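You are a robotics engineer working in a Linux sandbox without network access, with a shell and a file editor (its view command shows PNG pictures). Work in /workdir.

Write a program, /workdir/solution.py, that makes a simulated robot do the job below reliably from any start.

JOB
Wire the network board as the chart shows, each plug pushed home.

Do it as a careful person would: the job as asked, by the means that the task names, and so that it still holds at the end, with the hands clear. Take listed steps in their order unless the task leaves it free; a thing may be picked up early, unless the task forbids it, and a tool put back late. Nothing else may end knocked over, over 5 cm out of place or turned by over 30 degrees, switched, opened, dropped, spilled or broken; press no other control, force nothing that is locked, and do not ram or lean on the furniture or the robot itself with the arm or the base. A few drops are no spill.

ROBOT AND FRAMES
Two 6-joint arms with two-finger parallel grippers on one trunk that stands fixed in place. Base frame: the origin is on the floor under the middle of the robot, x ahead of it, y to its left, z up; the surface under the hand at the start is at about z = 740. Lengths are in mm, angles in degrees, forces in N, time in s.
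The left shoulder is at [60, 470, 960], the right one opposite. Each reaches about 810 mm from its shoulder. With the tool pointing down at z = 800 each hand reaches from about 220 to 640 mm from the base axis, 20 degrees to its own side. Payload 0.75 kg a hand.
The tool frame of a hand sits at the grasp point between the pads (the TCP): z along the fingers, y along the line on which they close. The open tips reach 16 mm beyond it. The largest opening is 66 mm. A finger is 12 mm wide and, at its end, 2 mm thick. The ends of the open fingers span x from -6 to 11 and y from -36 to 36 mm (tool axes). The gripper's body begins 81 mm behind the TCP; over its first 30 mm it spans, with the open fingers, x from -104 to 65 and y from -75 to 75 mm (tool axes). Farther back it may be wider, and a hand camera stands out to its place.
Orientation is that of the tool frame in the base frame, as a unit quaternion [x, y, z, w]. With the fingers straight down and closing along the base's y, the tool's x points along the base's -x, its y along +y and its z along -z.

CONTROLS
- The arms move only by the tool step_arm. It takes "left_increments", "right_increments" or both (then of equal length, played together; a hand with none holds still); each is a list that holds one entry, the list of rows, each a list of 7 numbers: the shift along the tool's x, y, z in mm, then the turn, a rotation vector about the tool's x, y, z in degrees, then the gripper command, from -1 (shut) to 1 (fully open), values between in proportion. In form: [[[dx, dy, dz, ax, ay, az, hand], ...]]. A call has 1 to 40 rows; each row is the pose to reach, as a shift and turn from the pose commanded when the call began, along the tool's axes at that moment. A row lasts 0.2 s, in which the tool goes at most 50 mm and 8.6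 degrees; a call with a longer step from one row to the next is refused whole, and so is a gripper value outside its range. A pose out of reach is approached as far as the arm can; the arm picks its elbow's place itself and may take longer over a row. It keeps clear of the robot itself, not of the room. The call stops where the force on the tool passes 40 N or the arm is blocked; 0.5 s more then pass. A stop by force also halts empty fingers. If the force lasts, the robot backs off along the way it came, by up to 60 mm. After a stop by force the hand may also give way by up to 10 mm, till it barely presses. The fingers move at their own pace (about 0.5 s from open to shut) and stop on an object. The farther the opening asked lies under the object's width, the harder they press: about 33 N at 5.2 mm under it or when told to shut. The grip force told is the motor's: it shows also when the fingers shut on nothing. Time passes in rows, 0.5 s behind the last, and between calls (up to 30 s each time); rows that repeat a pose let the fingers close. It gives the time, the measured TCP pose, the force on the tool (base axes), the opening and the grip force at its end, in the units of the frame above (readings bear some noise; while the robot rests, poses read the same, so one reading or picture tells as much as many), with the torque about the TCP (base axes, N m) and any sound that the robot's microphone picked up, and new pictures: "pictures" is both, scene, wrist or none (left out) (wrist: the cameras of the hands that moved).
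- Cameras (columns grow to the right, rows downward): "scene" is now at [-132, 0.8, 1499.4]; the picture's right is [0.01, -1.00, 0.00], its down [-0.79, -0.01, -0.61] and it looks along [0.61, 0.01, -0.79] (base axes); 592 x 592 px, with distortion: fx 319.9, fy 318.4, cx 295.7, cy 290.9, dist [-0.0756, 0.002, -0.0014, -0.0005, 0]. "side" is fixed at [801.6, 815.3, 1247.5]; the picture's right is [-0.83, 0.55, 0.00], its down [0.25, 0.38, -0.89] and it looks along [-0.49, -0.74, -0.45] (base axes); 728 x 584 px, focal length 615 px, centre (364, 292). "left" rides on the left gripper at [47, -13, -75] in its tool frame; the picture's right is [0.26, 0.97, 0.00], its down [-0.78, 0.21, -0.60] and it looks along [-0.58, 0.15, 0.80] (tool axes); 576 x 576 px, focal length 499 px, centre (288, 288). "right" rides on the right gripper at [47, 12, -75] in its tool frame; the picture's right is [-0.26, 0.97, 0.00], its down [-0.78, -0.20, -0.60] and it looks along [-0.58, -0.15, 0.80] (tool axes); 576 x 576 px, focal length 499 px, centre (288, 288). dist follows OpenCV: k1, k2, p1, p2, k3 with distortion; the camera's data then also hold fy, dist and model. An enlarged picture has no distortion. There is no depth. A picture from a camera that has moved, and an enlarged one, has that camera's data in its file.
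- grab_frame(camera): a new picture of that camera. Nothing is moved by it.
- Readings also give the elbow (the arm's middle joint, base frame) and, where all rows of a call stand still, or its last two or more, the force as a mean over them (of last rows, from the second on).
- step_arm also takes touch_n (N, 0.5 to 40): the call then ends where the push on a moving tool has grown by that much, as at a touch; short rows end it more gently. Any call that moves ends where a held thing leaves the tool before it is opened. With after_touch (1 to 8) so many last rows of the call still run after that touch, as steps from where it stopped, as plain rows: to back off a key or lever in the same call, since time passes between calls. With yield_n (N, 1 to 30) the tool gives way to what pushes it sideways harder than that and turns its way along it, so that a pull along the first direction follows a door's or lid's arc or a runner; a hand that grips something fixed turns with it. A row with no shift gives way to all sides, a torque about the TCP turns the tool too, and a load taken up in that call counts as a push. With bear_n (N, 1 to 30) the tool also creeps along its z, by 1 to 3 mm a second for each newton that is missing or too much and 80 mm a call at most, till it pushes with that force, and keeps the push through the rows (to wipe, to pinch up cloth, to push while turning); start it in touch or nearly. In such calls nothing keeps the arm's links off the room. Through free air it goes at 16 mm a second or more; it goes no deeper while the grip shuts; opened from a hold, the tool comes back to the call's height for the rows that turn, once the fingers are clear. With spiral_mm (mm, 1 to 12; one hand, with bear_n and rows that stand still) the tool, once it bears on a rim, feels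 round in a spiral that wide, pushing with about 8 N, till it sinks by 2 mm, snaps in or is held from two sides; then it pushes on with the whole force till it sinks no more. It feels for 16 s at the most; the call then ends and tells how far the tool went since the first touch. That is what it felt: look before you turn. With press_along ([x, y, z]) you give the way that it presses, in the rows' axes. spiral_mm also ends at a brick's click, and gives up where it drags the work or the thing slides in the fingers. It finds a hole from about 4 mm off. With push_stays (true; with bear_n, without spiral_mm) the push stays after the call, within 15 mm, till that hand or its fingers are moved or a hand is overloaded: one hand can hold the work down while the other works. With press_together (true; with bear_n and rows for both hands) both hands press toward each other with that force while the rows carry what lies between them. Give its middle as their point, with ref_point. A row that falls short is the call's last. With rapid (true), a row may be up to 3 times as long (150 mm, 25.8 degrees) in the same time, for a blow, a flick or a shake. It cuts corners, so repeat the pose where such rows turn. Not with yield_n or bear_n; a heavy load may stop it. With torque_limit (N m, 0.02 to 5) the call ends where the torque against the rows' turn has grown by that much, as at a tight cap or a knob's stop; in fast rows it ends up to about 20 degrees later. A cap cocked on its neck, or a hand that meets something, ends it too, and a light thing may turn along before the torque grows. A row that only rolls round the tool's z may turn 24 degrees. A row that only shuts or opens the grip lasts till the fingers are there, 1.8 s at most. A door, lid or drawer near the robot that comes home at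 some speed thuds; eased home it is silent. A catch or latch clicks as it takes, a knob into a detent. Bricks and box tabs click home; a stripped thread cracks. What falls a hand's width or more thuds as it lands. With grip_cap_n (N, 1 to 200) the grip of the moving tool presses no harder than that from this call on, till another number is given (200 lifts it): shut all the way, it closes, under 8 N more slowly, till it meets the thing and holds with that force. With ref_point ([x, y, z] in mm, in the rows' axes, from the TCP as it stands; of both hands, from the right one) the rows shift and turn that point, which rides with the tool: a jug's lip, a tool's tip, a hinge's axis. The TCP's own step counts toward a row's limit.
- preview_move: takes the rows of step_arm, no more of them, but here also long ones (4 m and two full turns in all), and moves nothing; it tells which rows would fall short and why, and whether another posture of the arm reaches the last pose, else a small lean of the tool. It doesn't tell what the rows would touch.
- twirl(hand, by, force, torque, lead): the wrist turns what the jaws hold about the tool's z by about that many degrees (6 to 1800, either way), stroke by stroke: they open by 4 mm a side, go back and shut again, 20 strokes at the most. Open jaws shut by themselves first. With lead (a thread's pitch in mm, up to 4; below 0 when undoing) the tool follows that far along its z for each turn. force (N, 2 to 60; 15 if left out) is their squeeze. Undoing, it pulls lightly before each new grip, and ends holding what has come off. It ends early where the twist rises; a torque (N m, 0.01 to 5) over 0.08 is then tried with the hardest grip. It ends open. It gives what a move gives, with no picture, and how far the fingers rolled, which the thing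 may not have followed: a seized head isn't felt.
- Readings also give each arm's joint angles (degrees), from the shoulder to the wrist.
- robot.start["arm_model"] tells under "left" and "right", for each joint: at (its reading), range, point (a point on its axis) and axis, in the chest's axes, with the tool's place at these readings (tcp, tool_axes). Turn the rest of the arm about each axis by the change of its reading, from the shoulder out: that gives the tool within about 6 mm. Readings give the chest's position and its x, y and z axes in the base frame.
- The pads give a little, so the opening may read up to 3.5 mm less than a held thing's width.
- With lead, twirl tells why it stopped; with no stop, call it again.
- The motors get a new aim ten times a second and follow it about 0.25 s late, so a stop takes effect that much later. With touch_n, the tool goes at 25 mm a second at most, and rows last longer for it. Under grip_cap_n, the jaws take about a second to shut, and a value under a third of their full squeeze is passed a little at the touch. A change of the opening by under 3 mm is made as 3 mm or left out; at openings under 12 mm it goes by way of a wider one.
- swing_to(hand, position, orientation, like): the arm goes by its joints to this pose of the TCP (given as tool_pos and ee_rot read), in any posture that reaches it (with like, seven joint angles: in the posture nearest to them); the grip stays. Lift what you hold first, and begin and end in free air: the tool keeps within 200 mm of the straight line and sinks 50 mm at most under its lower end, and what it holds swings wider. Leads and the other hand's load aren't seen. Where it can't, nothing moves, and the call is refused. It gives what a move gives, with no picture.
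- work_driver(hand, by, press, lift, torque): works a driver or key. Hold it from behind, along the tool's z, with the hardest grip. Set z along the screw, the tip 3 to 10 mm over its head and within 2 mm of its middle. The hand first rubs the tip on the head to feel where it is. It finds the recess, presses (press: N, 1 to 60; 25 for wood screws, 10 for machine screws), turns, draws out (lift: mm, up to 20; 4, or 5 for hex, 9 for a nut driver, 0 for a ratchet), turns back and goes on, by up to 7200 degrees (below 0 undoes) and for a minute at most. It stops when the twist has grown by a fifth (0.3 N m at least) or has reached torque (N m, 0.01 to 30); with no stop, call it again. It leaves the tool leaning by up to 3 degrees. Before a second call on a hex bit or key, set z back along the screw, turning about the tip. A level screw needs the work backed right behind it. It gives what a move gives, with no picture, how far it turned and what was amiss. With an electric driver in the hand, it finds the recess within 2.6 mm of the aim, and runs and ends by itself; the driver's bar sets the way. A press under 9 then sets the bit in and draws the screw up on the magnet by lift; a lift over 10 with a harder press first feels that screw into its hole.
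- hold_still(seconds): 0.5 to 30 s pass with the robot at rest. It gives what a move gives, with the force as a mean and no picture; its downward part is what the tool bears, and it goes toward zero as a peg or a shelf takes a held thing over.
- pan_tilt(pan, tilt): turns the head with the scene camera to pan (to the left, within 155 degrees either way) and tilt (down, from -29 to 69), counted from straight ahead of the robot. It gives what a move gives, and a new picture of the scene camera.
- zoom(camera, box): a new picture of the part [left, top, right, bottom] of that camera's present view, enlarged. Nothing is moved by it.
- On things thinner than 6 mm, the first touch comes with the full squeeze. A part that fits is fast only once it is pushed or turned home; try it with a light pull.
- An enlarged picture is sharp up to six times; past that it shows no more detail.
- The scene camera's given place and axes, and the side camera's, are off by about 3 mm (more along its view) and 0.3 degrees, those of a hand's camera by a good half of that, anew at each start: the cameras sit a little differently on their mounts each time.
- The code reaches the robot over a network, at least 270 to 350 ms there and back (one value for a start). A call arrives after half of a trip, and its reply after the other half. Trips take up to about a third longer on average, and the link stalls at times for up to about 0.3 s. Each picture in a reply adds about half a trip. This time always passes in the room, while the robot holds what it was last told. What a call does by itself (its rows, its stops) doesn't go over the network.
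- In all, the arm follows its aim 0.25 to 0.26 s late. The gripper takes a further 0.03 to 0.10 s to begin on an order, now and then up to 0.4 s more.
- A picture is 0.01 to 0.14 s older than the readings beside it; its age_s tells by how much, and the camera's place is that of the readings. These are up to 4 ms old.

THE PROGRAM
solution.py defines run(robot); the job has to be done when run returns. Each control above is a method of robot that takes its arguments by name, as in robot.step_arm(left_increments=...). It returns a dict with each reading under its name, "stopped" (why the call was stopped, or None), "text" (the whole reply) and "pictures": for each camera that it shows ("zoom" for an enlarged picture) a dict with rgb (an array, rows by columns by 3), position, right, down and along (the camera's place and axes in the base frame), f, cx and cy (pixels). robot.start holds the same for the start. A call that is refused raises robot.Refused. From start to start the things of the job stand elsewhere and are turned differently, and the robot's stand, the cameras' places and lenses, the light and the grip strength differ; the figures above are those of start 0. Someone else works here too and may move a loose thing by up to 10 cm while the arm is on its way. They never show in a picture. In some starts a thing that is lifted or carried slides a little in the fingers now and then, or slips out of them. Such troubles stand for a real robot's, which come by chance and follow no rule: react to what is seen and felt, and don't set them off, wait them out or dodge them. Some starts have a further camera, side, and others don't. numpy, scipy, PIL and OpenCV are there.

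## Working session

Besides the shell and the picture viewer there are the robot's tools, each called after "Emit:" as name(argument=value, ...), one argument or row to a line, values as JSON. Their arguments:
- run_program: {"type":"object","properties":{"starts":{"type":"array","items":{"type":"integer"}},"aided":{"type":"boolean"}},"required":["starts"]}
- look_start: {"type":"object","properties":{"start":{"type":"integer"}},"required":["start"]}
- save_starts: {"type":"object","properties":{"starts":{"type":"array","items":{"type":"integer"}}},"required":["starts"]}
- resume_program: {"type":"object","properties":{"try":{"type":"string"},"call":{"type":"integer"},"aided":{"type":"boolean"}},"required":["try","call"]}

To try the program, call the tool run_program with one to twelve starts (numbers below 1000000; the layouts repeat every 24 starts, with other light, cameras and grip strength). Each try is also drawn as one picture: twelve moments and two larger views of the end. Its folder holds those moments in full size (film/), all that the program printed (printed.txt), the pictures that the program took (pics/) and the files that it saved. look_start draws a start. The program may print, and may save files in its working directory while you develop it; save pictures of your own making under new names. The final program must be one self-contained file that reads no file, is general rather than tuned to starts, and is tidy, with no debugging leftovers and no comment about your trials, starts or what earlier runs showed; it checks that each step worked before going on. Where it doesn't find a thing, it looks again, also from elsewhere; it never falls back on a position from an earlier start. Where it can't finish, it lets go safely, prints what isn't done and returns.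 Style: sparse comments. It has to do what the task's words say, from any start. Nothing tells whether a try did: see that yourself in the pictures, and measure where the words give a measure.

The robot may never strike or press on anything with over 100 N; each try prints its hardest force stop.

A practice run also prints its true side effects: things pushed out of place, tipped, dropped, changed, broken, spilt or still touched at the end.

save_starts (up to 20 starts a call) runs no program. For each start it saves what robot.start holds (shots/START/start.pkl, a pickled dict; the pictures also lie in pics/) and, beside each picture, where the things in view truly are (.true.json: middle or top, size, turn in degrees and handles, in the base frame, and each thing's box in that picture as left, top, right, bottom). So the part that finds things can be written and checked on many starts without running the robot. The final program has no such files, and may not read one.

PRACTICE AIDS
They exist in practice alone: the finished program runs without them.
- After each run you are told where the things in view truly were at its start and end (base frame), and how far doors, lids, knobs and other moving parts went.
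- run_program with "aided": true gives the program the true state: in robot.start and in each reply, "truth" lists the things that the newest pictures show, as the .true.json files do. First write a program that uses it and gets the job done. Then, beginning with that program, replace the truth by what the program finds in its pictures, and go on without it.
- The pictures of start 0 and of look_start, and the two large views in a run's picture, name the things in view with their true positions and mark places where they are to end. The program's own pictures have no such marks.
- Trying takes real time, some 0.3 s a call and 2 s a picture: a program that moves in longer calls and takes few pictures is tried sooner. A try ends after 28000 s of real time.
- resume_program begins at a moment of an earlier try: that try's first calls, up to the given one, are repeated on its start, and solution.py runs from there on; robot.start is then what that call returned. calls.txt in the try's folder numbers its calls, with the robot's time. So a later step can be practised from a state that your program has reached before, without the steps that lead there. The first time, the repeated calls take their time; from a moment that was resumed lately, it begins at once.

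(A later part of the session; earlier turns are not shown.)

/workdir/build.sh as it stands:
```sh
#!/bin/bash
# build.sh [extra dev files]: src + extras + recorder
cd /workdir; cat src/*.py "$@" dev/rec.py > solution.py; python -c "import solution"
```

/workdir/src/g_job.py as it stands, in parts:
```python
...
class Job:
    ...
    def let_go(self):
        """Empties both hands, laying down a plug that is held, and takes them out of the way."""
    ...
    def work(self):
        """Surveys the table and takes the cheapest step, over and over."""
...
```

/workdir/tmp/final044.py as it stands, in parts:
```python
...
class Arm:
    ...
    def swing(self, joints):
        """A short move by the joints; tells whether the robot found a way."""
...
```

```bash
cd /workdir; sed -n 1656,1997p solution.py; sed -n 1020,1043p solution.py
```

```text
class Job:
    def __init__(self, robot):
        self.rig = Rig(robot)
        self.place = self.chart = self.wire = None
        self.leads, self.refuted, self.seated = [], [], {}
        self.entered, self.snapped, self.caught, self.ready = set(), set(), set(), set()
        self.tries, self.failures = Counter(), 0

    def calibrate(self, arm):
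        """Learns the camera's mount and the joints' offsets from three looks at the board."""
        rig, sound = self.rig, []
        arm.set_grip(66)
        for x, y, z, yaw, pitch in ((-100, 200, 110, 0, 25), (-100, 270, 110, -30, 25), (-70, 130, 80, 5, 35)):
            tool = rig.board @ shift(x, y * arm.outward, z) @ aim(yaw * arm.outward, pitch)
            if can_reach(arm, tool):
                arm.travel(tool, look=True, rest=1)
                if sound or arm.find_mount():
                    sound.append(rig.sight_board(arm, arm.view(rig.now["pictures"][arm.side]), 80).support() > 0.45)
        park(arm)
        if sum(sound) < 2:
            raise Setback(f"the {arm.side} hand's camera does not see the board")
        self.ready.add(arm)

    def track_board(self, views):
        self.rig.filled = list(self.entered)
        place, support = find_board(views, self.rig.edges, *([] if self.place is None else [self.place]))
        if support < 0.4:
            raise Setback("the board is not seen")
        if self.place is None:
            self.rig.state[12:] = self.place = place
        elif (np.abs(place - self.place) > (3, 3, 0.5)).any():
            self.rig.state[12:] += place - self.place
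            self.rig.cover[12:, 12:] += np.diag([9, 9, 0.3])
            if norm((place - self.place)[:2]) > 8:
                self.rig.snags = 0
            self.place = place
        return board_pose(place)

    def hand_views(self):
        """Looks with the hands' cameras at the strip of table that the robot hides from its head."""
        views = []
        for arm in self.rig.arms:
            arm.set_grip(66)
            for y in (480, 310, 140):
                tool = shift(290, y * arm.outward, 920) @ aim(-105 * arm.outward, -10)
                if can_reach(arm, tool):
                    views.append(arm.travel(tool, look=True, rest=1))
            park(arm)
        return views

    def survey(self, attempt=0):
        """Finds the board, checks the seated plugs and pairs up the loose ones; later attempts look from elsewhere."""
        rig = self.rig
        views = scene_views(rig, *HEAD_ANGLES[attempt % len(HEAD_ANGLES)])
        board = self.track_board(views)
        proud = {socket: sticks_out(views, socket_pose(board, socket)) for socket in self.snapped}
        for arm in rig.arms:
            if arm not in self.ready:
                self.calibrate(arm)
        for view in views:
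            view.pose = shift(*rig.state[12:14] - self.place[:2]) @ view.pose
        ends = [Plug(colour, socket_pose(rig.board, socket), socket=socket)
                for colour, *sockets in WIRES for socket in sockets if socket in self.entered]
        close = self.hand_views() if attempt else []
        for view in views + close:
            for pose, blocks in ((shift(5), PLATE), (rig.board, BOARD_BLOCKS), (rig.board @ shift(25), BASKET)):
                hide_blocks(view, pose, blocks)
        self.chart = chart = Chart(views, close)
        self.seated = {plug.socket: plug for plug in ends if chart.shows_cable(plug)}
        if rig.pops and proud:
            self.snapped.remove(max(proud, key=lambda socket: proud[socket] if socket in self.seated else np.inf))
        rig.filled, rig.pops = list(self.seated), 0
        leads = []
        for colour in chart.layers:
            wires = [self.ends(wire) for wire in WIRES if wire[0] == colour]
            done, begun = [ends for ends in wires if len(ends) == 2], [ends[0] for ends in wires if len(ends) == 1]
            if len(done) < len(wires):
                leads += find_leads(chart, colour, len(wires) - len(done), done, begun, self.leads, self.refuted,
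                                    lenient=self.failures > 0 and self.failures % 2 == 0)
        self.leads = leads

    def ends(self, wire):
        return [self.seated[socket] for socket in wire[1:] if socket in self.seated]

    def open_wires(self):
        return [wire for wire in WIRES if not set(wire[1:]) <= self.snapped & set(self.seated)]

    def take(self, plug, arm, pitch, lean):
        crowded = self.chart.crowding(plug.pose @ shift(-13), plug.shape.height / 2 + 5).mean() > 0.12
        opening = PICK_OPENING if not crowded and abs(lean) < 10 else 15 if plug.shape is POWER else 23
        return pick(arm, plug.shape, self.chart.true_pose(plug), pitch, lean, opening)

    def is_under(self, lead):
        return any(len(self.chart.crossings(lead[0], colour)) for colour, *_ in self.open_wires())

    def wrapping_cost(self, plug, tether):
        """Linked leads come apart if the plug whose cable lies on top is lifted first; the other would add a turn."""
        cost = 0
        for other, *_ in self.leads if plug.shape is NETWORK else ():
            if (other.socket is None) == (tether is None):
                under = plug.length_to(self.chart.crossings(plug, other.colour))
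                over = plug.length_to(self.chart.crossings(other, plug.colour))
                cost = max(cost, 15 * (under < over) + 12 * (under < 130))
        return cost

    def free(self, plug, arm):
        """A loose network lead goes forward before it is turned, so that it stays on the table.
        One that lies under a finished lead is drawn out first, or it would wrap round that."""
        (x, y, _), lead = plug.middle, next(lead for lead in self.leads if plug in lead)
        if plug.shape is POWER or lead[0].socket is not None:
            return
        spots = [(max(x, foremost(self.rig)), y, TABLE_Z + 115)]
        covered = any(self.chart.meets(plug, wire[0]) for wire in WIRES if len(self.ends(wire)) == 2)
        safe = len(lead) == 2 and not self.is_under(lead) and min(carry(end.pose, (150, 0, 0))[0] for end in lead) > 270
        if covered and safe and arm is self.rig.left:
            spots[:0] = [(ahead, min(y + 140, 500), TABLE_Z + up) for up in (280, 240, 200) for ahead in (420, 470)]
        hoist(arm, spots)

    def plug_in(self, plug, socket, mate, arm, pitches, pitch, lean):
        load = self.take(plug, arm, pitch, lean)
        self.free(plug, arm)
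        way, ahead = (np.sign(socket - mate), 345) if mate in self.seated else (1, foremost(self.rig))
        for _ in range(2):
            if plug.shape is NETWORK and not (load.upright and min(pitches) - 4 < load.pitch < max(pitches) + 4):
                load = regrip(load, pitches[0], way, ahead)
        if not load.upright:
            raise Setback("the plug could not be turned upright")
        self.push(socket, partial(insert, load, socket))
        plug.pose = socket_pose(self.rig.board, socket)

    def push(self, socket, action):
        """Runs an action that leaves a plug in the socket, and notes whether it was heard to snap home."""
        snaps = self.rig.snaps
        self.snapped.discard(socket)
        try:
            action()
            self.entered.add(socket)
        except Missing:
            self.entered.discard(socket)
            raise
        finally:
            if self.rig.snaps > snaps:
                self.snapped.add(socket)
                self.entered.add(socket)
                self.rig.snags = 0

    def tow(self, plug, arm, pitch, lean, behind, taker, tether, spots):
        """Moves a plug, held by its body or just behind it, to where the arm that is to push it in can take it."""
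        yaw = np.clip(plug.yaw, -70, 70) if taker is arm or plug.shape is NETWORK else 75 * taker.outward
        grip = shift(-behind) @ hold(plug.shape, pitch)
        tool = resting_place(self.chart, arm, shift(z=plug.shape.height / 2 - 7) @ grip, taker,
                             yaw if spots is MIDDLE else -25, tether, spots=spots)
        if behind:
            grasp(arm, plug.shape, self.chart.true_pose(plug), pitch, lean, 13, behind)
            lift_cable(arm)
        else:
            self.take(plug, arm, pitch, lean)
        self.free(plug, arm)
        put_down(arm, tool)
        plug.pose = tool @ inverse(grip)

    def drag(self, colour, course, taker, tether):
        """Draws a plug that cannot be gripped into the open by its cable; the course begins at that plug."""
        for index in range(2, len(course) - 15):
            yaw = heading(course[index - 1] - course[index + 1])
            pose = shift(*course[index], TABLE_Z + 7) @ turn(z=yaw)
            shown = on_map(self.chart.layers[colour], course[index - 1:index + 2]).min()
            if shown < 0.5 or self.chart.crowding(pose, 9).mean() > 0.05:
                continue
            trailing, length = 25 + index * Trace.STEP, (len(course) - index) * Trace.STEP
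            for arm, flip, pitch in product((taker, taker.other), (0, 180), (10, 30)):
                grip = aim(flip, pitch) @ inverse(FINGERTIP)
                tool = pose @ shift(z=-7) @ grip
                descent = [shift(z=up) @ tool for up in range(0, 101, 25)]
                if all(clearance(at, PICK_OPENING, self.rig) > 8 and can_reach(arm, at)
                       and abs(arm.posture(at)[4]) > STRAIGHT for at in descent):
                    if trailing > 90:
                        goal = drawing_place(arm, pose, grip, trailing, tether, length)
                    else:
                        yaw -= np.clip(yaw - np.clip(yaw, -70, 70), -90, 90)
                        behind = shift(-trailing, 0, -4) @ grip
                        goal = resting_place(self.chart, arm, behind, taker, yaw, tether, length)
                    take_cable(arm, colour, pose @ shift(z=-7), grip)
                    if tether and trailing > 90:
                        hoist(arm, [tether.middle + (back, 0, np.clip(length - 80, 60, 170)) for back in (-70, -120)])
                    return put_down(arm, goal)
        raise Setback("the cable offers no free place to grip")

    def let_go(self):
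        """Empties both hands, laying down a plug that is held, and takes them out of the way."""
        for arm in sorted(self.rig.arms, key=lambda arm: arm.load is not None):
            load, arm.load = arm.load, None
            if arm.holding and arm.pose[2, 3] > TABLE_Z + 30 and (load or arm.taken_at is not None):
                if load:
                    arm.glide(load.tool(load.pose @ shift(-20)), afresh=True)
                    grip = hold(load.shape, np.clip(load.pitch, -30, 45))
                    tool = resting_place(self.chart, arm, grip, arm, 70, next(iter(self.ends(self.wire)), None))
                else:
                    tool, arm.taken_at = shift(z=3) @ arm.taken_at, None
                put_down(arm, tool)
            if arm.read("opening") < PICK_OPENING - 3:
                arm.jaws(PICK_OPENING)
            if hands_apart(arm.pose, arm.other.pose) < 60:
                arm.glide(arm.pose @ shift(z=-60), pace=15, afresh=True)
            arm.taken_at = None
            park(arm)

    def crowding_cost(self, plug):
        return 20 * self.chart.crowding(plug.pose @ shift(-13), plug.shape.height / 2 + 6).mean()

    def tows(self, plug, arms, detour, *goal):
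        """The ways (cost, name, action) to lay this plug down elsewhere."""
        by_body = "tow", 0, detour + self.crowding_cost(plug)
        beside_boot = np.sort(self.chart.crowding(plug.pose @ shift(-plug.shape.tail), 7))
        by_boot = "pull", plug.shape.tail - 10, 6 + beside_boot @ (25, 2.5)
        for arm, (name, behind, dear) in product(arms, (by_body, by_boot)):
            for cost, *grip in grips(arm, plug.shape, plug.pose @ shift(-behind), TOW_PITCHES)[:1]:
                yield dear + cost / 4, name, partial(self.tow, plug, arm, *grip, behind, *goal)

    def moves(self, plug, socket, mate, tether):
        """The ways (cost, name, action) to bring this plug nearer to its socket."""
        pushers, moves = find_pushers(self.rig, socket), []
        if not pushers:
            return []
        taker, crowd = next(iter(pushers)), self.crowding_cost(plug)
        for arm, pitches in pushers.items():
            picks = grips(arm, plug.shape, plug.pose, pitches if plug.shape is POWER else REGRIP_PITCHES)
            for cost, *grip in picks[:1]:
                moves.append((crowd + cost / 4 + (arm is not taker), f"plug in {arm.side}",
                              partial(self.plug_in, plug, socket, mate, arm, pitches, *grip)))
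        detour = 6 if moves else 0
        if plug.shape is NETWORK and tether is None and abs(SOCKET_Y[socket]) > abs(SOCKET_Y[mate]) and moves:
            return []  # the inner end goes first, or the cable would not reach to where the hands meet
        moves += self.tows(plug, self.rig.arms, detour, taker, tether, MIDDLE)
        drag = partial(self.drag, plug.colour, plug.cable, taker, tether)
        return moves + [(-6 if socket in self.caught else 9, "drag", drag)]

    def rank(self, wire, leads):
        """A lead that is begun is finished first; but linked leads are both made fast before either is led across."""
        if not self.ends(wire):
            return -8 if wire == self.wire else WIRES[wire]
        if wire[0] != "black" and any(map(self.is_under, leads)):
            return LINKED_RANK - 5 * (wire == self.wire)
        return ASIDE_RANK if wire == IN_THE_WAY else -8

    def pushes(self, wire):
        """The steps that push on a plug which is in its socket but not known to be home."""
        for end in self.ends(wire):
            pushers = {} if end.socket in self.snapped else find_pushers(self.rig, end.socket)
            for arm, pitches in pushers.items():
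                name, action = (end.socket, f"push {arm.side}"), partial(push_again, arm, end.shape, end.socket)
                if self.tries[name] < 3:
                    yield Step(-14, wire, name, None, partial(self.push, end.socket, partial(action, pitches[0])))

    def steps(self, wire):
        """All that could be done next for this wire."""
        yield from self.pushes(wire)
        (colour, left, right), ends = wire, self.ends(wire)
        if len(ends) == 2:
            return
        tether, fast = (ends[0], ends[0].socket) if ends else (None, None)
        leads = [lead for lead in self.leads if lead[0].colour == colour and lead[0].socket == fast]
        rank = self.rank(wire, leads)
        if wire != IN_THE_WAY and not tether and self.ends(IN_THE_WAY):
            leads = [lead for lead in leads if not any(map(is_aside, lead))] or leads
        elif wire == IN_THE_WAY:
            leads = [lead for lead in leads if any(map(is_aside, lead))] or leads
        wraps = {plug: self.wrapping_cost(plug, tether) for lead in leads for plug in lead if plug is not tether}
        farthest = max((plug.middle[0] for lead in leads if len(lead) == 2 for plug in lead), default=0)
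        for lead in leads:
            base = rank + (abs(farthest - max(plug.middle[0] for plug in lead)) / 8 if farthest else 0)
            for plug, socket in product(lead, (left, right)):
                if plug is tether or socket in self.seated:
                    continue
                order = wraps[plug] + (0 if tether else opening_cost(plug, socket, lead, left, right))
                moves = self.moves(plug, socket, left + right - socket, tether)
                if wire == IN_THE_WAY and not tether:
                    if any(map(is_aside, lead)):
                        order = 40 * (socket == left or is_aside(plug))
                    else:
                        moves = self.tows(plug, [self.rig.right], 0, self.rig.right, None, ASIDE)
                for cost, name, action in moves:
                    yield Step(base + order + cost, wire, (socket, name), plug, action)
            if lead == [tether]:
                socket = left + right - tether.socket
                for taker in list(find_pushers(self.rig, socket))[:1]:
                    action = partial(self.drag, colour, tether.cable[::-1], taker, tether)
                    yield Step(rank + 6, wire, (socket, "drag"), None, action)
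        if self.tries[left, "look"] < 3:
            yield Step(rank + (18 + min(wraps.values()) if farthest else 3), wire, (left, "look"), None, None)

    def price(self, step):
        """What has been tried grows dearer, and at last gives way to other work."""
        return step.cost + 3.5 * self.tries[step.name] + 50 * max(0, self.tries[step.name] - 5)

    def work(self):
        """Surveys the table and takes the cheapest step, over and over."""
        attempt = 0
        for _ in range(70):
            step = None
            try:
                self.let_go()
                self.survey(attempt)
                steps = [step for wire in self.open_wires() for step in self.steps(wire)]
                if not steps:
                    return
                step = min(steps, key=self.price)
                self.wire = step.wire
                self.tries[step.name] += 1
                attempt = 0 if step.action else self.tries[step.name]
                if step.plug:
                    step.plug.handled = True
                if step.action:
                    self.caught.discard(step.name[0])
                    step.action()
                    self.tries[step.wire[1], "look"] = self.failures = 0
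                if attempt != 1:
                    self.refuted = []
            except FAULTS as setback:
                print(f"trying again: {setback}")
                self.failures += 1
                if step is None:
                    attempt += 1
                elif isinstance(setback, Snag):
                    self.caught.add(step.name[0])
                    self.rig.left.load = self.rig.right.load = None
                elif isinstance(setback, Missing) and step.plug:
                    self.refuted.append(step.plug)


def run(robot):
    job = Job(robot)
    job.work()
    for _ in range(3):
        try:
            job.let_go()
            break
        except FAULTS as setback:
            print(f"the hands are not clear yet: {setback}")
    for colour, left, right in job.open_wires():
        print(f"not done: the {colour} lead from {SOCKET_NAMES[left]} to {SOCKET_NAMES[right]}")
    print(f"{len(job.snapped & set(job.seated))} of {len(SOCKET_NAMES)} plugs are home")
def take_cable(arm, colour, pose, grip):
    """Finds the cable with the hand's camera, near this pose on the table, and lifts it."""
    arm.set_grip(56)
    view = arm.travel(shift(z=100) @ pose @ grip, shift(z=40) @ pose @ grip, look=True, rest=1)
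    layer, strip = Chart([view]).layers[colour], patch(range(-12, 13, 2), (-2, 0, 2))
    found, aside = max((on_map(layer, carry(pose @ shift(y=y) @ turn(z=yaw), strip)).mean() - abs(y) / 100, y)
                       for y in range(-24, 25) for yaw in (-24, -12, 0, 12, 24))
    if found < 0.15:
        raise Setback("the cable is not where it was seen")
    tool = pose @ shift(y=aside) @ grip
    arm.set_grip(PICK_OPENING)
    arm.glide(shift(z=15) @ tool)
    feel_way(arm, shift(z=-12) @ tool)
    arm.jaws(0, rest=4)
    arm.taken_at = arm.pose
    lift_cable(arm)


def lift_cable(arm):
    arm.draw(arm.pose @ shift(z=-45))
    if not arm.holding:
        raise Setback("the fingers missed the cable")
```

```bash
cd /workdir; sed -n 385,700p solution.py; cat dev/rec.py
```

```text
    """The hand pointing down, then leaning forward by pitch toward the heading yaw."""
    return turn(z=yaw) @ turn(y=180 - pitch)


class Arm:
    """One arm. Poses are where the hand truly is: the readings corrected by the rig's joint offsets."""

    def __init__(self, rig, side):
        self.rig, self.side = rig, side
        self.outward = 1 if side == "left" else -1
        self.slot = slice(0, 6) if side == "left" else slice(6, 12)
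        model = rig.now["arm_model"][side]
        self.chest = rigid(np.array(rig.now["chest axes"]).T, rig.now["chest position"])
        self.zero, self.limits, self.points, self.axes = (
            np.array(model[key], float)[JOINTS] for key in ("at", "range", "point", "axis"))
        self.tip = rigid(Rotation.from_matrix(np.array(model["tool_axes"]).T).as_matrix(), model["tcp"])
        self.shoulder = carry(self.chest, self.points[0])
        self.command, self.lead, self.grip = self.reading, np.zeros(6), 1.0
        self.load = self.taken_at = self.left_at = None
        self.mount = inverse(self.reading) @ View(rig.now["pictures"][side]).pose

    def read(self, name):
        return np.array(self.rig.now[f"{self.side}_{name}"], float)

    @property
    def reading(self):
        return rigid(Rotation.from_quat(self.read("ee_rot")).as_matrix(), self.read("tool_pos"))

    @property
    def holding(self):
        return self.grip == -1 and 0.1 < self.read("opening") < 21

    @property
    def other(self):
        return self.rig.right if self.side == "left" else self.rig.left

    @property
    def offsets(self):
        return self.rig.state[self.slot]

    @property
    def joints(self):
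        return self.solve(self.reading, self.read("joint angles")[JOINTS]) + self.offsets

    @property
    def pose(self):
        return self.chain(self.joints)[0]

    def chain(self, joints):
        """The tool's pose, and each joint's axis and a point on it."""
        pose, axes, points = self.chest, [], []
        for axis, point, angle in zip(self.axes, self.points, joints - self.zero):
            axes.append(pose[:3, :3] @ axis)
            points.append(carry(pose, point))
            spin = cv2.Rodrigues(axis * np.radians(angle))[0]
            pose = pose @ rigid(spin, point - spin @ point)
        return pose @ self.tip, np.array(axes), np.array(points)

    def radial(self, pose):
        """The level line from the shoulder to the wrist."""
        return ((pose @ WRIST)[:3, 3] - self.shoulder) * (1, 1, 0)

    def spare(self, pose):
        """About how much farther the arm could reach."""
        return 590 - norm((pose @ WRIST)[..., :3, 3] - self.shoulder)

    def solve(self, pose, joints):
        """The joint angles nearest to the given ones that reach the pose, as far as it can be reached."""
        joints = np.array(joints, float)
        for _ in range(25):
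            now, axes, points = self.chain(joints)
            wrist = (now @ WRIST)[:3, 3]
            miss = np.r_[(pose @ WRIST)[:3, 3] - wrist, 5 * untwist(pose @ inverse(now))[3:]]
            if norm(miss) < 0.05:
                break
            slope = np.vstack([np.radians(np.cross(axes, wrist - points)).T, 5 * axes.T])
            step = np.linalg.solve(slope.T @ slope + 0.01 * np.eye(6), slope.T @ miss).reshape(2, 3)
            joints += (step / np.maximum(1, norm(step) / 40)[:, None]).ravel()
            joints[2] = np.clip(joints[2], 20, 175)
        return joints

    def posture(self, pose):
        """The joint angles for a pose, with the wrist turned the easier way; None if out of reach."""
        joints = self.solve(pose, (30, 10, 110, 0, 50, 30))
        ways = [wrap(joints), wrap(joints * (1, 1, 1, 1, -1, 1) + (0, 0, 0, 180, 0, 180))]
        ways = [way for way in ways if (way > self.limits[:, 0] + 6).all() and (way < self.limits[:, 1] - 6).all()]
        if not ways or joints[1] < -30 or norm(untwist(inverse(pose) @ self.chain(joints)[0])) > 1:
            return None
        return min(ways, key=lambda way: abs(way[3]) + 0.3 * abs(way[5]))

    def path(self, start, goal, pace):
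        """Joint angles, row by row, that ease the tool along a line, bent outward where the arm would fold up."""
        ends = [self.chain(joints)[0] for joints in (start, goal)]
        here, there = (pose[:3, 3] for pose in ends)
        least = min(330, *(norm(self.radial(pose)) for pose in ends))
        count = int(np.ceil(1.6 * max(norm(there - here) / pace, norm(goal - start) / 8, 0.1)))
        rows = []
        for share in (1 - np.cos(np.linspace(0, np.pi, count + 1)[1:])) / 2:
            joints = start + share * (goal - start)
            for _ in range(4):
                pose, axes, points = self.chain(joints)
                slope = np.radians(np.cross(axes, pose[:3, 3] - points))[:3]
                miss = here + share * (there - here) - pose[:3, 3]
                radial = self.radial(shift(*miss) @ pose)
                miss += unit(radial) * max(0, least - norm(radial))
                joints[:3] += np.linalg.solve(slope @ slope.T + 0.3 * np.eye(3), slope @ miss)
            rows.append(joints)
        return rows

    def send(self, commands, look=False, rest=0, **options):
        """Plays commanded poses, then rests for so many rows; gives the hand camera's view if asked."""
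        self.rig.play({self: commands + ([self.command] + commands)[-1:] * rest}, look, **options)
        return self.view(self.rig.now["pictures"][self.side]) if look else None

    def swing(self, joints):
        """A short move by the joints; tells whether the robot found a way."""
        pose = self.chain(joints - self.offsets)[0]
        try:
            self.rig.call("swing_to", hand=self.side, position=pose[:3, 3].tolist(),
                          orientation=Rotation.from_matrix(pose[:3, :3]).as_quat().tolist(),
                          like=np.insert(joints - self.offsets, 2, 0).tolist())
        except Setback:
            return False
        self.command = pose
        self.rig.check()
        return True

    def follow(self, path, afresh=False, **options):
        """Moves along joint angles, leading each joint by its play in the way that it is going."""
        last = self.joints
        bias = self.solve(self.command, last - self.offsets) + self.offsets - last - self.lead
        commands = []
        for row, joints in enumerate(path):
            self.lead, last = np.clip(self.lead + 5 * (joints - last), -PLAY, PLAY), joints
            kept = 1 - (row + 1) / len(path) if afresh else 1
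            commands.append(self.chain(joints - self.offsets + self.lead + kept * bias)[0])
        return self.send(commands, **options)

    def haul(self, path, **options):
        """Follows a long path; if a lead may hang on the hand, it goes piece by piece and stops when held back.
        After each snag it pulls a little harder, as long as the board stays in its place."""
        first, strain = 0, -10
        for row, joints in enumerate(path[:-1] if self.holding or self.left_at is not None else []):
            if norm((self.chain(joints)[0] - self.pose)[:3, 3]) > (26 if strain < -5 else 10):
                self.follow(path[first:row + 1], afresh=True)
                first = row + 1
                force, lag = self.read("force"), norm((self.command - self.reading)[:2, 3])
                pull, weight = (24, 6.5) if self.holding else (21, 7.5)
                strain = max(norm(force) + 1.2 * lag - pull, 3 * (-force[2] - weight))
                if strain > 2 * self.rig.snags:
                    self.rig.snags = min(self.rig.snags + 1, 3)
                    self.follow(path[row::-1][:5], afresh=True)
                    raise Snag("the lead has caught on something")
        return self.follow(path[first:], afresh=True, **options)

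    def glide(self, pose, pace=8.0, **options):
        """A short move that keeps the arm's posture."""
        start = self.joints
        return self.follow(self.path(start, self.solve(pose, start), pace), **options)

    def travel(self, *poses, **options):
        """A long move through free air, by way of these poses; it swings across the straight wrist."""
        path = [self.joints]
        for pose in poses:
            goal = self.posture(pose)
            if goal is None:
                raise Setback(f"the {self.side} arm cannot reach {pose[:3, 3].round()}")
            path += self.path(path[-1], goal, 14 if self.holding else 40)
        rows, across = [], []
        for last, joints in zip(path, path[1:]):
            (across if abs(last[4]) < STRAIGHT else rows).append(joints)
            if across and (abs(joints[4]) >= STRAIGHT or joints is path[-1]):
                self.haul(rows)
                rows, across = [] if self.swing(joints) else across, []
        return self.haul(rows, **options)

    def draw(self, pose, **options):
        """A short move that stops if a lead holds the hand back."""
        start = self.joints
        return self.haul(self.path(start, self.solve(pose, start), 14), **options)

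    def rise(self, height):
        self.draw(shift(z=height) @ self.pose)

        if self.holding:
            self.left_at = self.pose
        self.load = None
        self.grip = float(np.clip(opening / 33 - 1, -1, 1))

    def jaws(self, opening, rest=3, **options):
        self.set_grip(opening)
        return self.send([], rest=rest, **options)

    def view(self, picture):
        view, pose = View(picture), self.pose
        view.pose = pose @ self.mount
        hide_fingers(view, pose, self.read("opening"))
        return view

    def find_mount(self):
        """Finds from the fingers' outline where the camera sits on the hand."""
        view = View(self.rig.now["pictures"][self.side])
        view.pose, edges = np.eye(4), finger_edges(self.read("opening"))
        field, in_camera = gradients(view, 2), inverse(self.mount)
        rough = search(view, field, edges, in_camera, [0], range(-6, 7, 2), 40)
        start = np.r_[carry(in_camera, FINGER[1]) - carry(rough, FINGER[1]), 0, 0, 0]
        fit = Fit([view], lambda *_: edges, lambda x: inverse(twist(x)) @ in_camera,
                  [1.6] * 3 + [0.17] * 3, start, (12, 8, 6, 4, 3, 2))
        if fit.support() > 0.7:
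            self.mount = inverse(fit.pose)
        return fit.support() > 0.7


class Rig:
    """The robot, with a Kalman filter over both arms' joint offsets and the board's place and heading."""

    def __init__(self, robot):
        self.robot, self.now, self.filled = robot, robot.start, []
        self.snaps = self.pops = self.snags = 0
        self.state = np.zeros(15)
        self.cover = np.diag(np.r_[OFFSET_SPREAD, OFFSET_SPREAD, 6, 6, 0.5] ** 2)
        self.arms = self.left, self.right = Arm(self, "left"), Arm(self, "right")

    def call(self, control, **arguments):
        try:
            reply = getattr(self.robot, control)(**arguments)
        except self.robot.Refused as refusal:
            raise Setback(f"{control} was refused: {refusal}") from refusal
        if "left_tool_pos" in reply:
            self.now = reply
        heard = " ".join(line for line in reply["text"].splitlines() if line.startswith("heard"))
        self.snaps += "snap" in heard
        self.pops += "pop" in heard
        return reply

    def play(self, commands, look=False, **options):
        """Plays the commanded poses of one arm or both, split into as many rows and calls as the robot asks."""
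        rows = [[arm.command for arm in commands]]
        for poses in zip(*commands.values()):
            moves = [(last, untwist(inverse(last) @ pose)) for last, pose in zip(rows[-1], poses)]
            count = 1 + int(max(max(norm(step[:3]) / 45, norm(step[3:]) / 8) for _, step in moves))
            rows += [[last @ twist(step * (k + 1) / count) for last, step in moves] for k in range(count)]
        for first in range(1, len(rows), 40):
            batch = dict(zip(commands, zip(*rows[first:first + 40])))
            for arm, poses in batch.items():
                options[f"{arm.side}_increments"] = [[[*untwist(inverse(arm.command) @ pose).tolist(), arm.grip]
                                                      for pose in poses]]
            self.call("step_arm", pictures="wrist" if look and first + 40 >= len(rows) else "none", **options)
            for arm, poses in batch.items():
                arm.command = poses[-1]
            self.check()

    def check(self):
        """After a stop, both arms are commanded to where they stand."""
        if self.now["stopped"] or "out of reach" in self.now["text"]:
            for arm in self.arms:
                arm.command = arm.reading
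            raise Setback(self.now["stopped"] or "a pose was out of reach")

    @property
    def board(self):
        return board_pose(self.state[12:])

    @property
    def edges(self):
        """The board's edges, less the sockets that plugs cover."""
        return BOARD.only(~np.isin(BOARD.part, self.filled))

    def sight_board(self, arm, view, reach=0):
        """Fits the board in a hand's picture, searching within reach (pixels), and learns from a sound fit."""
        readings, edges = arm.joints - arm.offsets, self.edges

        def in_camera(change):
            state = self.state + change[:15]
            hand = arm.chain(readings + state[arm.slot])[0] @ twist(change[15:])
            return inverse(hand @ arm.mount) @ board_pose(state[12:])

        expected = in_camera(np.zeros(21))
        slope = np.stack([untwist(in_camera(0.01 * e) @ inverse(expected)) / 0.01 for e in np.eye(21)], 1)
        drift = np.r_[np.zeros(12), 0.2, 0.2, 0.03, 0.3, 0.3, 0.3, 0.2, 0.2, 0.2]
        drift[arm.slot] = 0.06 * OFFSET_SPREAD
        cover = np.pad(self.cover, (0, 6)) + np.diag(drift ** 2)
        root = np.linalg.cholesky(slope @ cover @ slope.T)
        starts = [expected]
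        if reach:
            field, doubt = gradients(view, 2), np.linspace(-reach, reach, 11)
            rough = search(view, field, edges, expected, 0.1 * doubt, 0.18 * doubt[1::2], reach)
            starts.append(search(view, field, edges, rough, (-1, 0, 1), (-4, 0, 4), 14))
        fit = max((Fit([view], lambda *_: edges, lambda x: view.pose @ twist(root @ x) @ expected, np.ones(6),
                       np.linalg.solve(root, untwist(rough @ inverse(expected))), (10, 8, 6, 4, 3, 2), noise=1.5)
                   for rough in starts), key=Fit.support)
        if fit.support() > 0.45:
            gain = np.linalg.solve(root, slope @ cover).T
            self.state = self.state + (gain @ fit.x)[:15]
            self.cover = (cover - gain @ (np.eye(6) - np.linalg.inv(fit.certainty + np.eye(6))) @ gain.T)[:15, :15]
            fit.pose = arm.pose @ arm.mount @ inverse(view.pose) @ fit.pose
        return fit


# ---------------------------------------------------------------- choosing grips

PICK_OPENING = 28
PAD_GIVE = 1.25  # the opening reads this much less than the width of what is held
PUSH_PITCHES = (30, 35, 40, 45, 25)
REGRIP_PITCHES = (30, 20, 10, 40)
TOW_PITCHES = (30, 40, 20, 10, 0, -15, -30)
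FINGERTIP = shift(8, 0, 16)
PLATE = np.array([[(-500, -900, 790), (180, 900, 829)]])
BASKET = np.array([[(5, 350, -50), (300, 700, 80)]])
BOARD_BLOCKS = np.array([[(-1, -335, -50), (139, 335, 14)], [(105, 24, -50), (139, 204, 150)]]
                        + [[(0, right, -50), (depth, left, height)] for left, right, height, depth, *_ in BOXES])
PLUG_BLOCKS = np.array([[(-48, y - 9, -50), (0, y + 9, 41)] for y in SOCKET_Y])


def hand_points(opening):


import pickle, time, traceback
np.set_printoptions(suppress=True, linewidth=200, precision=2, legacy='1.25')
class Rec:
    def __init__(s, robot):
        s.r = robot; s.log = []; s.start = robot.start; s.Refused = robot.Refused; s.n = 0; s.truth = robot.start.get('truth'); s.notes = []
        s.keep('start', {}, robot.start)
    def keep(s, name, kw, r):
        d = {k: v for k, v in r.items() if k != 'pictures'}
        d['pictures'] = {c: {k: v for k, v in p.items() if k != 'rgb'} for c, p in (r.get('pictures') or {}).items()}
        s.log.append((s.n, name, kw, d))
        if r.get('truth'): s.truth = r['truth']
        if 'time_s' in r: s.t = r['time_s']
    def __getattr__(s, name):
        f = getattr(s.r, name)
        def g(**kw):
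            s.n += 1
            r = f(**kw)
            s.keep(name, kw, r)
            for l in r['text'].split('\n'):
                if 'time_s' in r and not l.startswith(('time_s', 'left_', 'right_', 'chest', 'head pan', 'left joints allow', 'right joints allow', 'stops so far')): log('  >>', l)
            return r
        return g
def log(*a):
    print(f'[{REC.n} {REC.t:.0f}s]', *[round(float(x), 2) if isinstance(x, (float, np.floating)) else x for x in a], file=LOGF, flush=True)
def ypr(P): return np.r_[P[:3, 3], Rotation.from_matrix(P[:3, :3]).as_euler('ZYX', degrees=True)].round(1)
def note(tag, **kw):
    REC.notes.append((REC.n, tag, kw))
_main = globals().get('main') or run
def run(robot):
    global REC, LOGF
    REC = Rec(robot); LOGF = open('log.txt', 'w'); t = time.time()
    try: _main(REC)
    except Exception: log(traceback.format_exc()); print(traceback.format_exc()[-600:])
    finally:
        pickle.dump(REC.log, open('log.pkl', 'wb')); pickle.dump(REC.notes, open('notes.pkl', 'wb')); log('real', time.time() - t, 'cpu', time.process_time())
def paint(C, leads, k=.6):
    im = np.ascontiguousarray((C.colours[:, :, ::-1] * 190 * (.6 + .4 * C.seen[..., None])).clip(0, 255).astype(np.uint8)); px = lambda p: np.int32(np.rint((np.asarray(p)[..., :2] - MAP_CORNER)[..., ::-1]))
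    for l, c in zip(leads[::-1], [(0, 0, 255), (255, 255, 0), (255, 0, 255)] * 2):
        for q in px(l[0].cable)[::2]: cv2.circle(im, q.tolist(), 2, c, -1)
        for p in l: cv2.arrowedLine(im, px(carry(p.pose, (10, 0, 0))).tolist(), px(carry(p.pose, (35, 0, 0))).tolist(), c, 2, tipLength=.4)
    return cv2.resize(im[50:500, 110:1150][::-1, ::-1], None, fx=k, fy=k, interpolation=cv2.INTER_AREA)
def debug_survey(job):
    cv2.imwrite('sv%04d.jpg' % REC.n, paint(job.chart, job.leads, 1))
    log('survey', sorted(job.seated), sorted(job.snapped ^ set(job.seated)), ' | '.join('%s c%.0f ' % (l[0].colour[:3], l[0].cost) + ' '.join('%d,%d,%d' % (*p.middle[:2], p.yaw) if p.socket is None else '#%d' % p.socket for p in l) for l in job.leads))
    r = job.rig; note('job', state=r.state.copy(), cover=r.cover.copy(), mounts=[a.mount for a in r.arms], cmd=[a.command for a in r.arms], grip=[a.grip for a in r.arms], snapped=set(job.snapped), entered=set(job.entered), place=job.place, wire=job.wire)
```

```bash
cd /workdir; cat > dev/x35.py <<'E'


def main(robot):
    r = robot.hold_still(seconds=.5); robot.start = {**robot.start, **r, 'pictures': {s: robot.grab_frame(camera=s)['pictures'][s] for s in ('left', 'right')}}
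    job = Job(robot)
    for arm in job.rig.arms: arm.swing(arm.joints)
    job.entered = set(range(12)) - {0, 8}; job.snapped = set(job.entered)
    count = [0]; let_go = job.let_go
    def limited():
        count[0] += 1
        if count[0] > 14: raise RuntimeError('enough')
        let_go()
    job.let_go = limited
    try: job.work()
    except RuntimeError as e: print(e)
    let_go(); print(len(job.snapped & set(job.seated)), 'home', sorted(job.seated))
E
grep -n "SOCKET_NAMES =" -A4 src/*.py; grep -n "^WIRES" -A4 src/*.py; ls runs/045_start301 runs/045_start301/film | head -40
```

```text
src/g_job.py:5:SOCKET_NAMES = ("modem 9 V", "modem LAN", "router WAN", "router 12 V", "router LAN 1", "router LAN 2",
src/g_job.py-6-                "battery 9 V", "battery 12 V", "battery 5 V", "drive LAN", "drive 5 V", "hub LAN")
src/g_job.py-7-# The wiring chart: each lead's colour with its left and right socket, and a rank that keeps loose plugs uncovered.
src/g_job.py-8-# The black lead nearest to the board makes way for the network leads: one end goes in, the other waits aside.
src/g_job.py-9-IN_THE_WAY = ("black", 8, 10)
src/g_job.py:10:WIRES = {IN_THE_WAY: 0, ("green", 5, 11): 30, ("yellow", 4, 9): 35, ("blue", 1, 2): 130,
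src/g_job.py-11-         ("black", 3, 7): 190, ("black", 0, 6): 210}
src/g_job.py-12-LINKED_RANK, ASIDE_RANK = 80, 250
src/g_job.py-13-MIDDLE, ASIDE = patch(range(260, 480, 12), range(-330, 331, 15)), patch((440, 460), (-495, -510))
src/g_job.py-14-HEAD_ANGLES = ((0, 52), (0, 52), (5, 56), (-5, 47))
runs/045_start301:
calls.txt
film
film.png
pics
printed.txt
solution.py

runs/045_start301/film:
00_0s.png
01_804s.png
02_1598s.png
03_2323s.png
04_2869s.png
05_3184s.png
06_3343s.png
07_3584s.png
08_3824s.png
09_4023s.png
10_4104s.png
11_4223s.png
```

```bash
cd /workdir; ./build.sh dev/x35.py
```

```text
(no output)
```

Emit:
resume_program(
  try="045_start301",
  call=1027,
)

```text
start 301: the program ran to its end; ended at 2778 s after 179 calls; force stops 0; side effects: none; picture: runs/046_start301/film.png
truly, at the start (base frame, mm): network board middle [571.0, -55.0, 815.0], turned -96.0 degrees; blue network lead middle [437.0, 241.0, 751.0]; network plug middle [418.0, 371.0, 747.0], turned 31.0 degrees; network plug middle [458.0, 373.0, 747.0], turned 26.0 degrees; yellow network lead middle [350.0, 210.0, 750.0]; network plug middle [327.0, 341.0, 748.0], turned 31.0 degrees; network plug middle [367.0, 342.0, 747.0], turned 23.0 degrees; green network lead middle [270.0, 165.0, 751.0]; network plug middle [236.0, 293.0, 748.0], turned 38.0 degrees; network plug middle [275.0, 298.0, 747.0], turned 30.0 degrees; black power lead middle [337.0, -278.0, 743.0]; power plug middle [323.0, -148.0, 745.0], turned 0.0 degrees; power plug middle [363.0, -148.0, 745.0], turned 0.0 degrees; black power lead middle [249.0, -311.0, 743.0]; power plug middle [233.0, -181.0, 745.0], turned 1.0 degrees; power plug middle [273.0, -180.0, 745.0], turned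 1.0 degrees
truly, at the end (base frame, mm): network board middle [571.0, -55.0, 815.0], turned -96.0 degrees; blue network lead middle [401.0, 156.0, 758.0]; network plug middle [515.0, 201.0, 774.0], turned -93.0 degrees; network plug middle [508.0, 129.0, 774.0], turned 84.0 degrees; yellow network lead middle [389.0, -95.0, 759.0]; network plug middle [475.0, -219.0, 774.0], turned 84.0 degrees; network plug middle [501.0, 46.0, 774.0], turned 87.0 degrees; green network lead middle [411.0, -154.0, 765.0]; network plug middle [497.0, 5.0, 774.0], turned 87.0 degrees; network plug middle [463.0, -334.0, 774.0], turned 82.0 degrees; black power lead middle [379.0, -31.0, 755.0]; power plug middle [503.0, 88.0, 774.0], turned -93.0 degrees; power plug middle [484.0, -107.0, 774.0], turned -98.0 degrees; black power lead middle [281.0, -107.0, 725.0]; power plug middle [488.0, -66.0, 774.0], turned -94.0 degrees; black power lead middle [326.0, -320.0, 747.0]
trying again: the right hand's camera does not see the board
trying again: the right hand's camera does not see the board
trying again: the right hand's camera does not see the board
trying again: the cable offers no free place to grip
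trying again: the cable offers no free place to grip
trying again: the cable offers no free place to grip
trying again: the fingers missed the cable
trying again: the fingers missed the cable
trying again: the fingers missed the cable
trying again: the fingers missed the cable
trying again: the fingers missed the cable
enough
10 home [1, 2, 3, 4, 5, 6, 7, 9, 10, 11]
```

```bash
cd /workdir; cp tmp/final044.py solution.py; cat runs/046_start301/log.txt | cut -c1-220 | tail -60; ls runs/046_start301
```

```text
[79 2475s] board seen [503.63 -52.12  -5.43] 0.86 [506.14 -43.8   -5.04]
[87 2514s] proud (29.547237, 4)
[87 2514s] survey [1, 2, 3, 4, 5, 6, 7, 9, 10, 11] [] bla c34 #10 411,-465,-45 | bla c30 #6
[87 2514s] ===== 0 drag -2 1 None ['left']
[87 2514s] SETBACK the cable offers no free place to grip 
[92 2517s] board seen [503.41 -52.12  -5.49] 0.86 [506.14 -43.8   -5.04]
[92 2517s] proud (31.416594, 4)
[92 2517s] survey [1, 2, 3, 4, 5, 6, 7, 9, 10, 11] [] bla c18 #10 411,-465,-45 | bla c30 #6
[92 2517s] ===== 0 look -5 2 None None
[97 2525s] board seen [503.1  -52.54  -5.49] 0.85 [506.14 -43.8   -5.04]
[105 2566s] proud (30.731148, 4)
[105 2566s] survey [1, 2, 3, 4, 5, 6, 7, 9, 10, 11] [] bla c33 #10 410,-465,-45 | bla c30 #6
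[105 2566s] ===== 0 drag -2 2 None ['left']
[105 2566s] SETBACK the cable offers no free place to grip 
[110 2570s] board seen [503.48 -52.2   -5.48] 0.86 [506.14 -43.8   -5.04]
[110 2570s] proud (33.761467, 4)
[110 2570s] survey [1, 2, 3, 4, 5, 6, 7, 9, 10, 11] [] bla c17 #10 412,-466,-45 | bla c30 #6
[110 2570s] ===== 0 drag -2 3 None ['left']
[110 2570s] draw to [ 414.7  -55.8  750.  -146.3    0.     0. ] 177 288
[112 2587s] cable seen 0.61 -4
[114 2592s]   >> stopped in row 9 (right hand): the force on the tool changed by as much as was asked; the commanded pose now lies on the row's line, as far along as the tool got
[116 2596s] cable 0.0
[116 2596s] SETBACK the fingers missed the cable 
[125 2611s] board seen [503.48 -52.18  -5.49] 0.87 [506.14 -43.8   -5.04]
[125 2611s] proud (33.682434, 4)
[125 2611s] survey [1, 2, 3, 4, 5, 6, 7, 9, 10, 11] [] bla c17 #10 412,-466,-45 | bla c30 #6
[125 2611s] ===== 0 drag -2 4 None ['left']
[125 2611s] draw to [ 414.7  -55.8  750.  -144.4    0.     0. ] 209 256
[127 2629s] cable seen 0.49 -18
[129 2634s]   >> stopped in row 8 (right hand): the force on the tool changed by as much as was asked; the commanded pose now lies on the row's line, as far along as the tool got
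[131 2638s] cable 0.0
[131 2638s] SETBACK the fingers missed the cable 
[140 2653s] board seen [503.47 -52.18  -5.49] 0.86 [506.14 -43.8   -5.04]
[140 2653s] proud (32.846996, 4)
[140 2653s] survey [1, 2, 3, 4, 5, 6, 7, 9, 10, 11] [] bla c17 #10 412,-466,-45 | bla c29 #6
[140 2653s] ===== 0 drag -2 5 None ['left']
[140 2653s] draw to [ 414.7  -55.8  750.  -153.3    0.     0. ] 193 272
[142 2670s] cable seen 0.58 -6
[144 2675s]   >> stopped in row 8 (right hand): the force on the tool changed by as much as was asked; the commanded pose now lies on the row's line, as far along as the tool got
[146 2679s] cable 0.0
[146 2679s] SETBACK the fingers missed the cable 
[154 2694s] board seen [503.48 -52.18  -5.49] 0.87 [506.14 -43.8   -5.04]
[154 2694s] proud (32.825363, 4)
[154 2694s] survey [1, 2, 3, 4, 5, 6, 7, 9, 10, 11] [] bla c17 #10 412,-466,-45 | bla c29 #6
[154 2694s] ===== 0 drag -2 6 None ['left']
[154 2694s] draw to [ 414.7  -55.8  750.  -152.9    0.     0. ] 217 248
[156 2711s] cable seen 0.52 -9
[158 2716s]   >> stopped in row 8 (right hand): the force on the tool changed by as much as was asked; the commanded pose now lies on the row's line, as far along as the tool got
[160 2720s] cable 0.0
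[160 2720s] SETBACK the fingers missed the cable 
[169 2736s] board seen [503.47 -52.2   -5.49] 0.86 [506.14 -43.8   -5.04]
[169 2736s] proud (34.155807, 4)
[169 2736s] survey [1, 2, 3, 4, 5, 6, 7, 9, 10, 11] [] bla c17 #10 412,-466,-45 | bla c29 #6
[169 2736s] ===== 0 drag -2 7 None ['left']
[169 2736s] draw to [ 391.6  -33.7  750.  -139.8    0.     0. ] 241 224
[171 2754s] cable seen 0.45 -10
[173 2759s]   >> stopped in row 9 (right hand): the force on the tool changed by as much as was asked; the commanded pose now lies on the row's line, as far along as the tool got
[175 2763s] cable 0.0
[175 2763s] SETBACK the fingers missed the cable 
[179 2778s] real 632.01 cpu 62.77
calls.txt
film
film.png
log.pkl
log.txt
notes.pkl
pics
printed.txt
solution.py
sv0057.jpg
sv0070.jpg
sv0075.jpg
sv0087.jpg
sv0092.jpg
sv0105.jpg
sv0110.jpg
sv0125.jpg
sv0140.jpg
sv0154.jpg
sv0169.jpg
```

View /workdir/runs/046_start301/film.png

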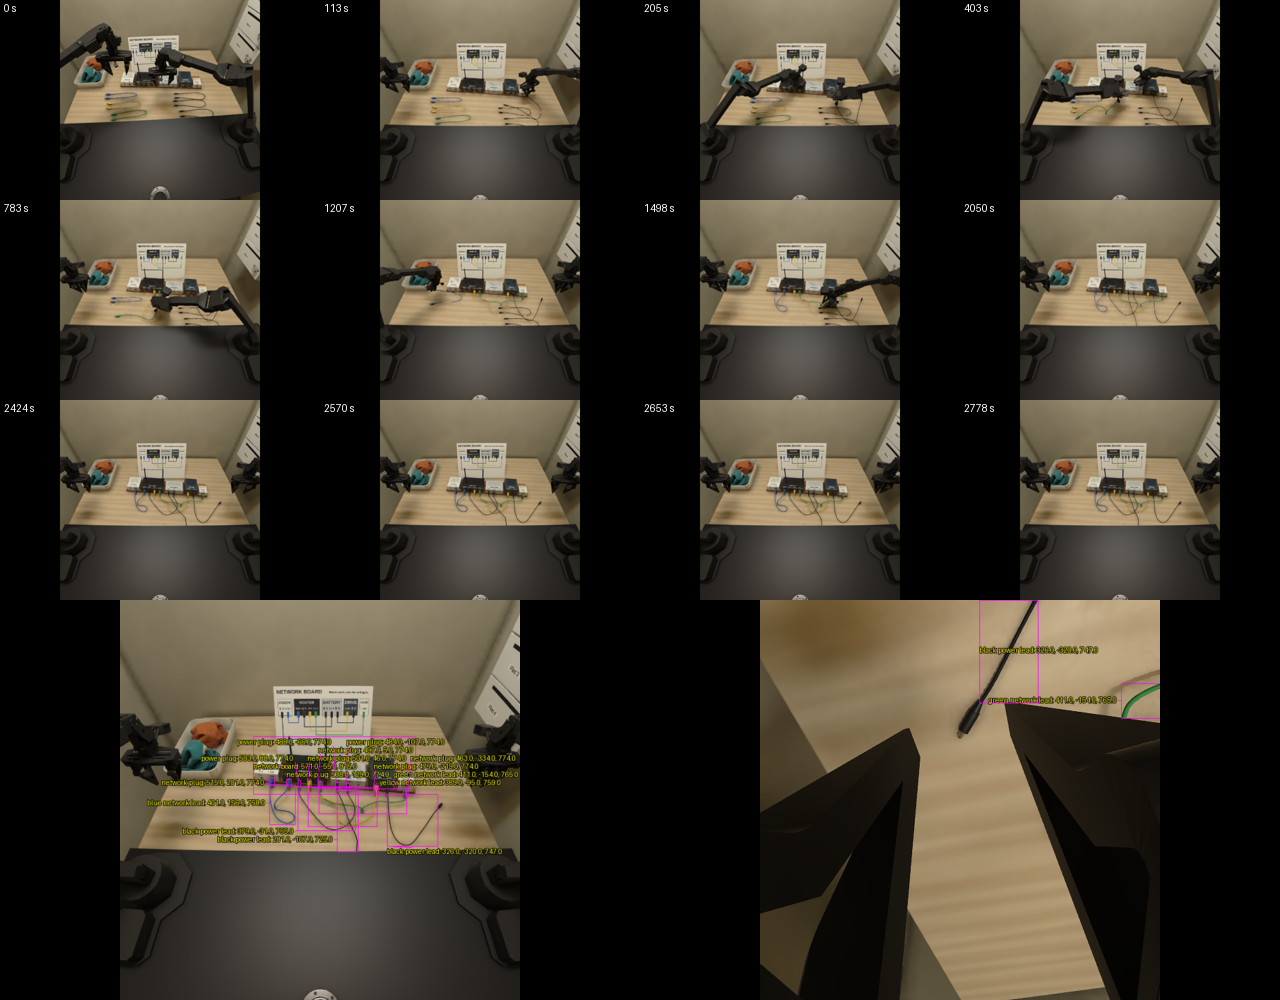

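```bash
cd /workdir; cp tmp/src044/g_job.py src/g_job.py; cmp solution.py runs/045_start301/solution.py && cmp solution.py runs/044_start288/solution.py && echo "identical to the file tried in runs 044 and 045"; python -c "import solution; print(callable(solution.run))"; grep -nE "open\(|pickle|imwrite|imread|truth|#D" solution.py; for d in runs/044_* runs/045_*; do echo "$d $(tail -1 $d/printed.txt)"; done
```

```text
identical to the file tried in runs 044 and 045
True
runs/044_start288 12 of 12 plugs are home
runs/044_start289 12 of 12 plugs are home
runs/044_start291 12 of 12 plugs are home
runs/044_start292 12 of 12 plugs are home
runs/044_start295 12 of 12 plugs are home
runs/044_start298 12 of 12 plugs are home
runs/044_start299 12 of 12 plugs are home
runs/044_start300 12 of 12 plugs are home
runs/044_start303 12 of 12 plugs are home
runs/044_start305 12 of 12 plugs are home
runs/044_start306 12 of 12 plugs are home
runs/044_start310 12 of 12 plugs are home
runs/045_start290 12 of 12 plugs are home
runs/045_start293 12 of 12 plugs are home
runs/045_start294 12 of 12 plugs are home
runs/045_start296 12 of 12 plugs are home
runs/045_start297 12 of 12 plugs are home
runs/045_start301 11 of 12 plugs are home
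runs/045_start302 12 of 12 plugs are home
runs/045_start304 12 of 12 plugs are home
runs/045_start307 12 of 12 plugs are home
runs/045_start308 12 of 12 plugs are home
runs/045_start309 12 of 12 plugs are home
runs/045_start311 12 of 12 plugs are home
```

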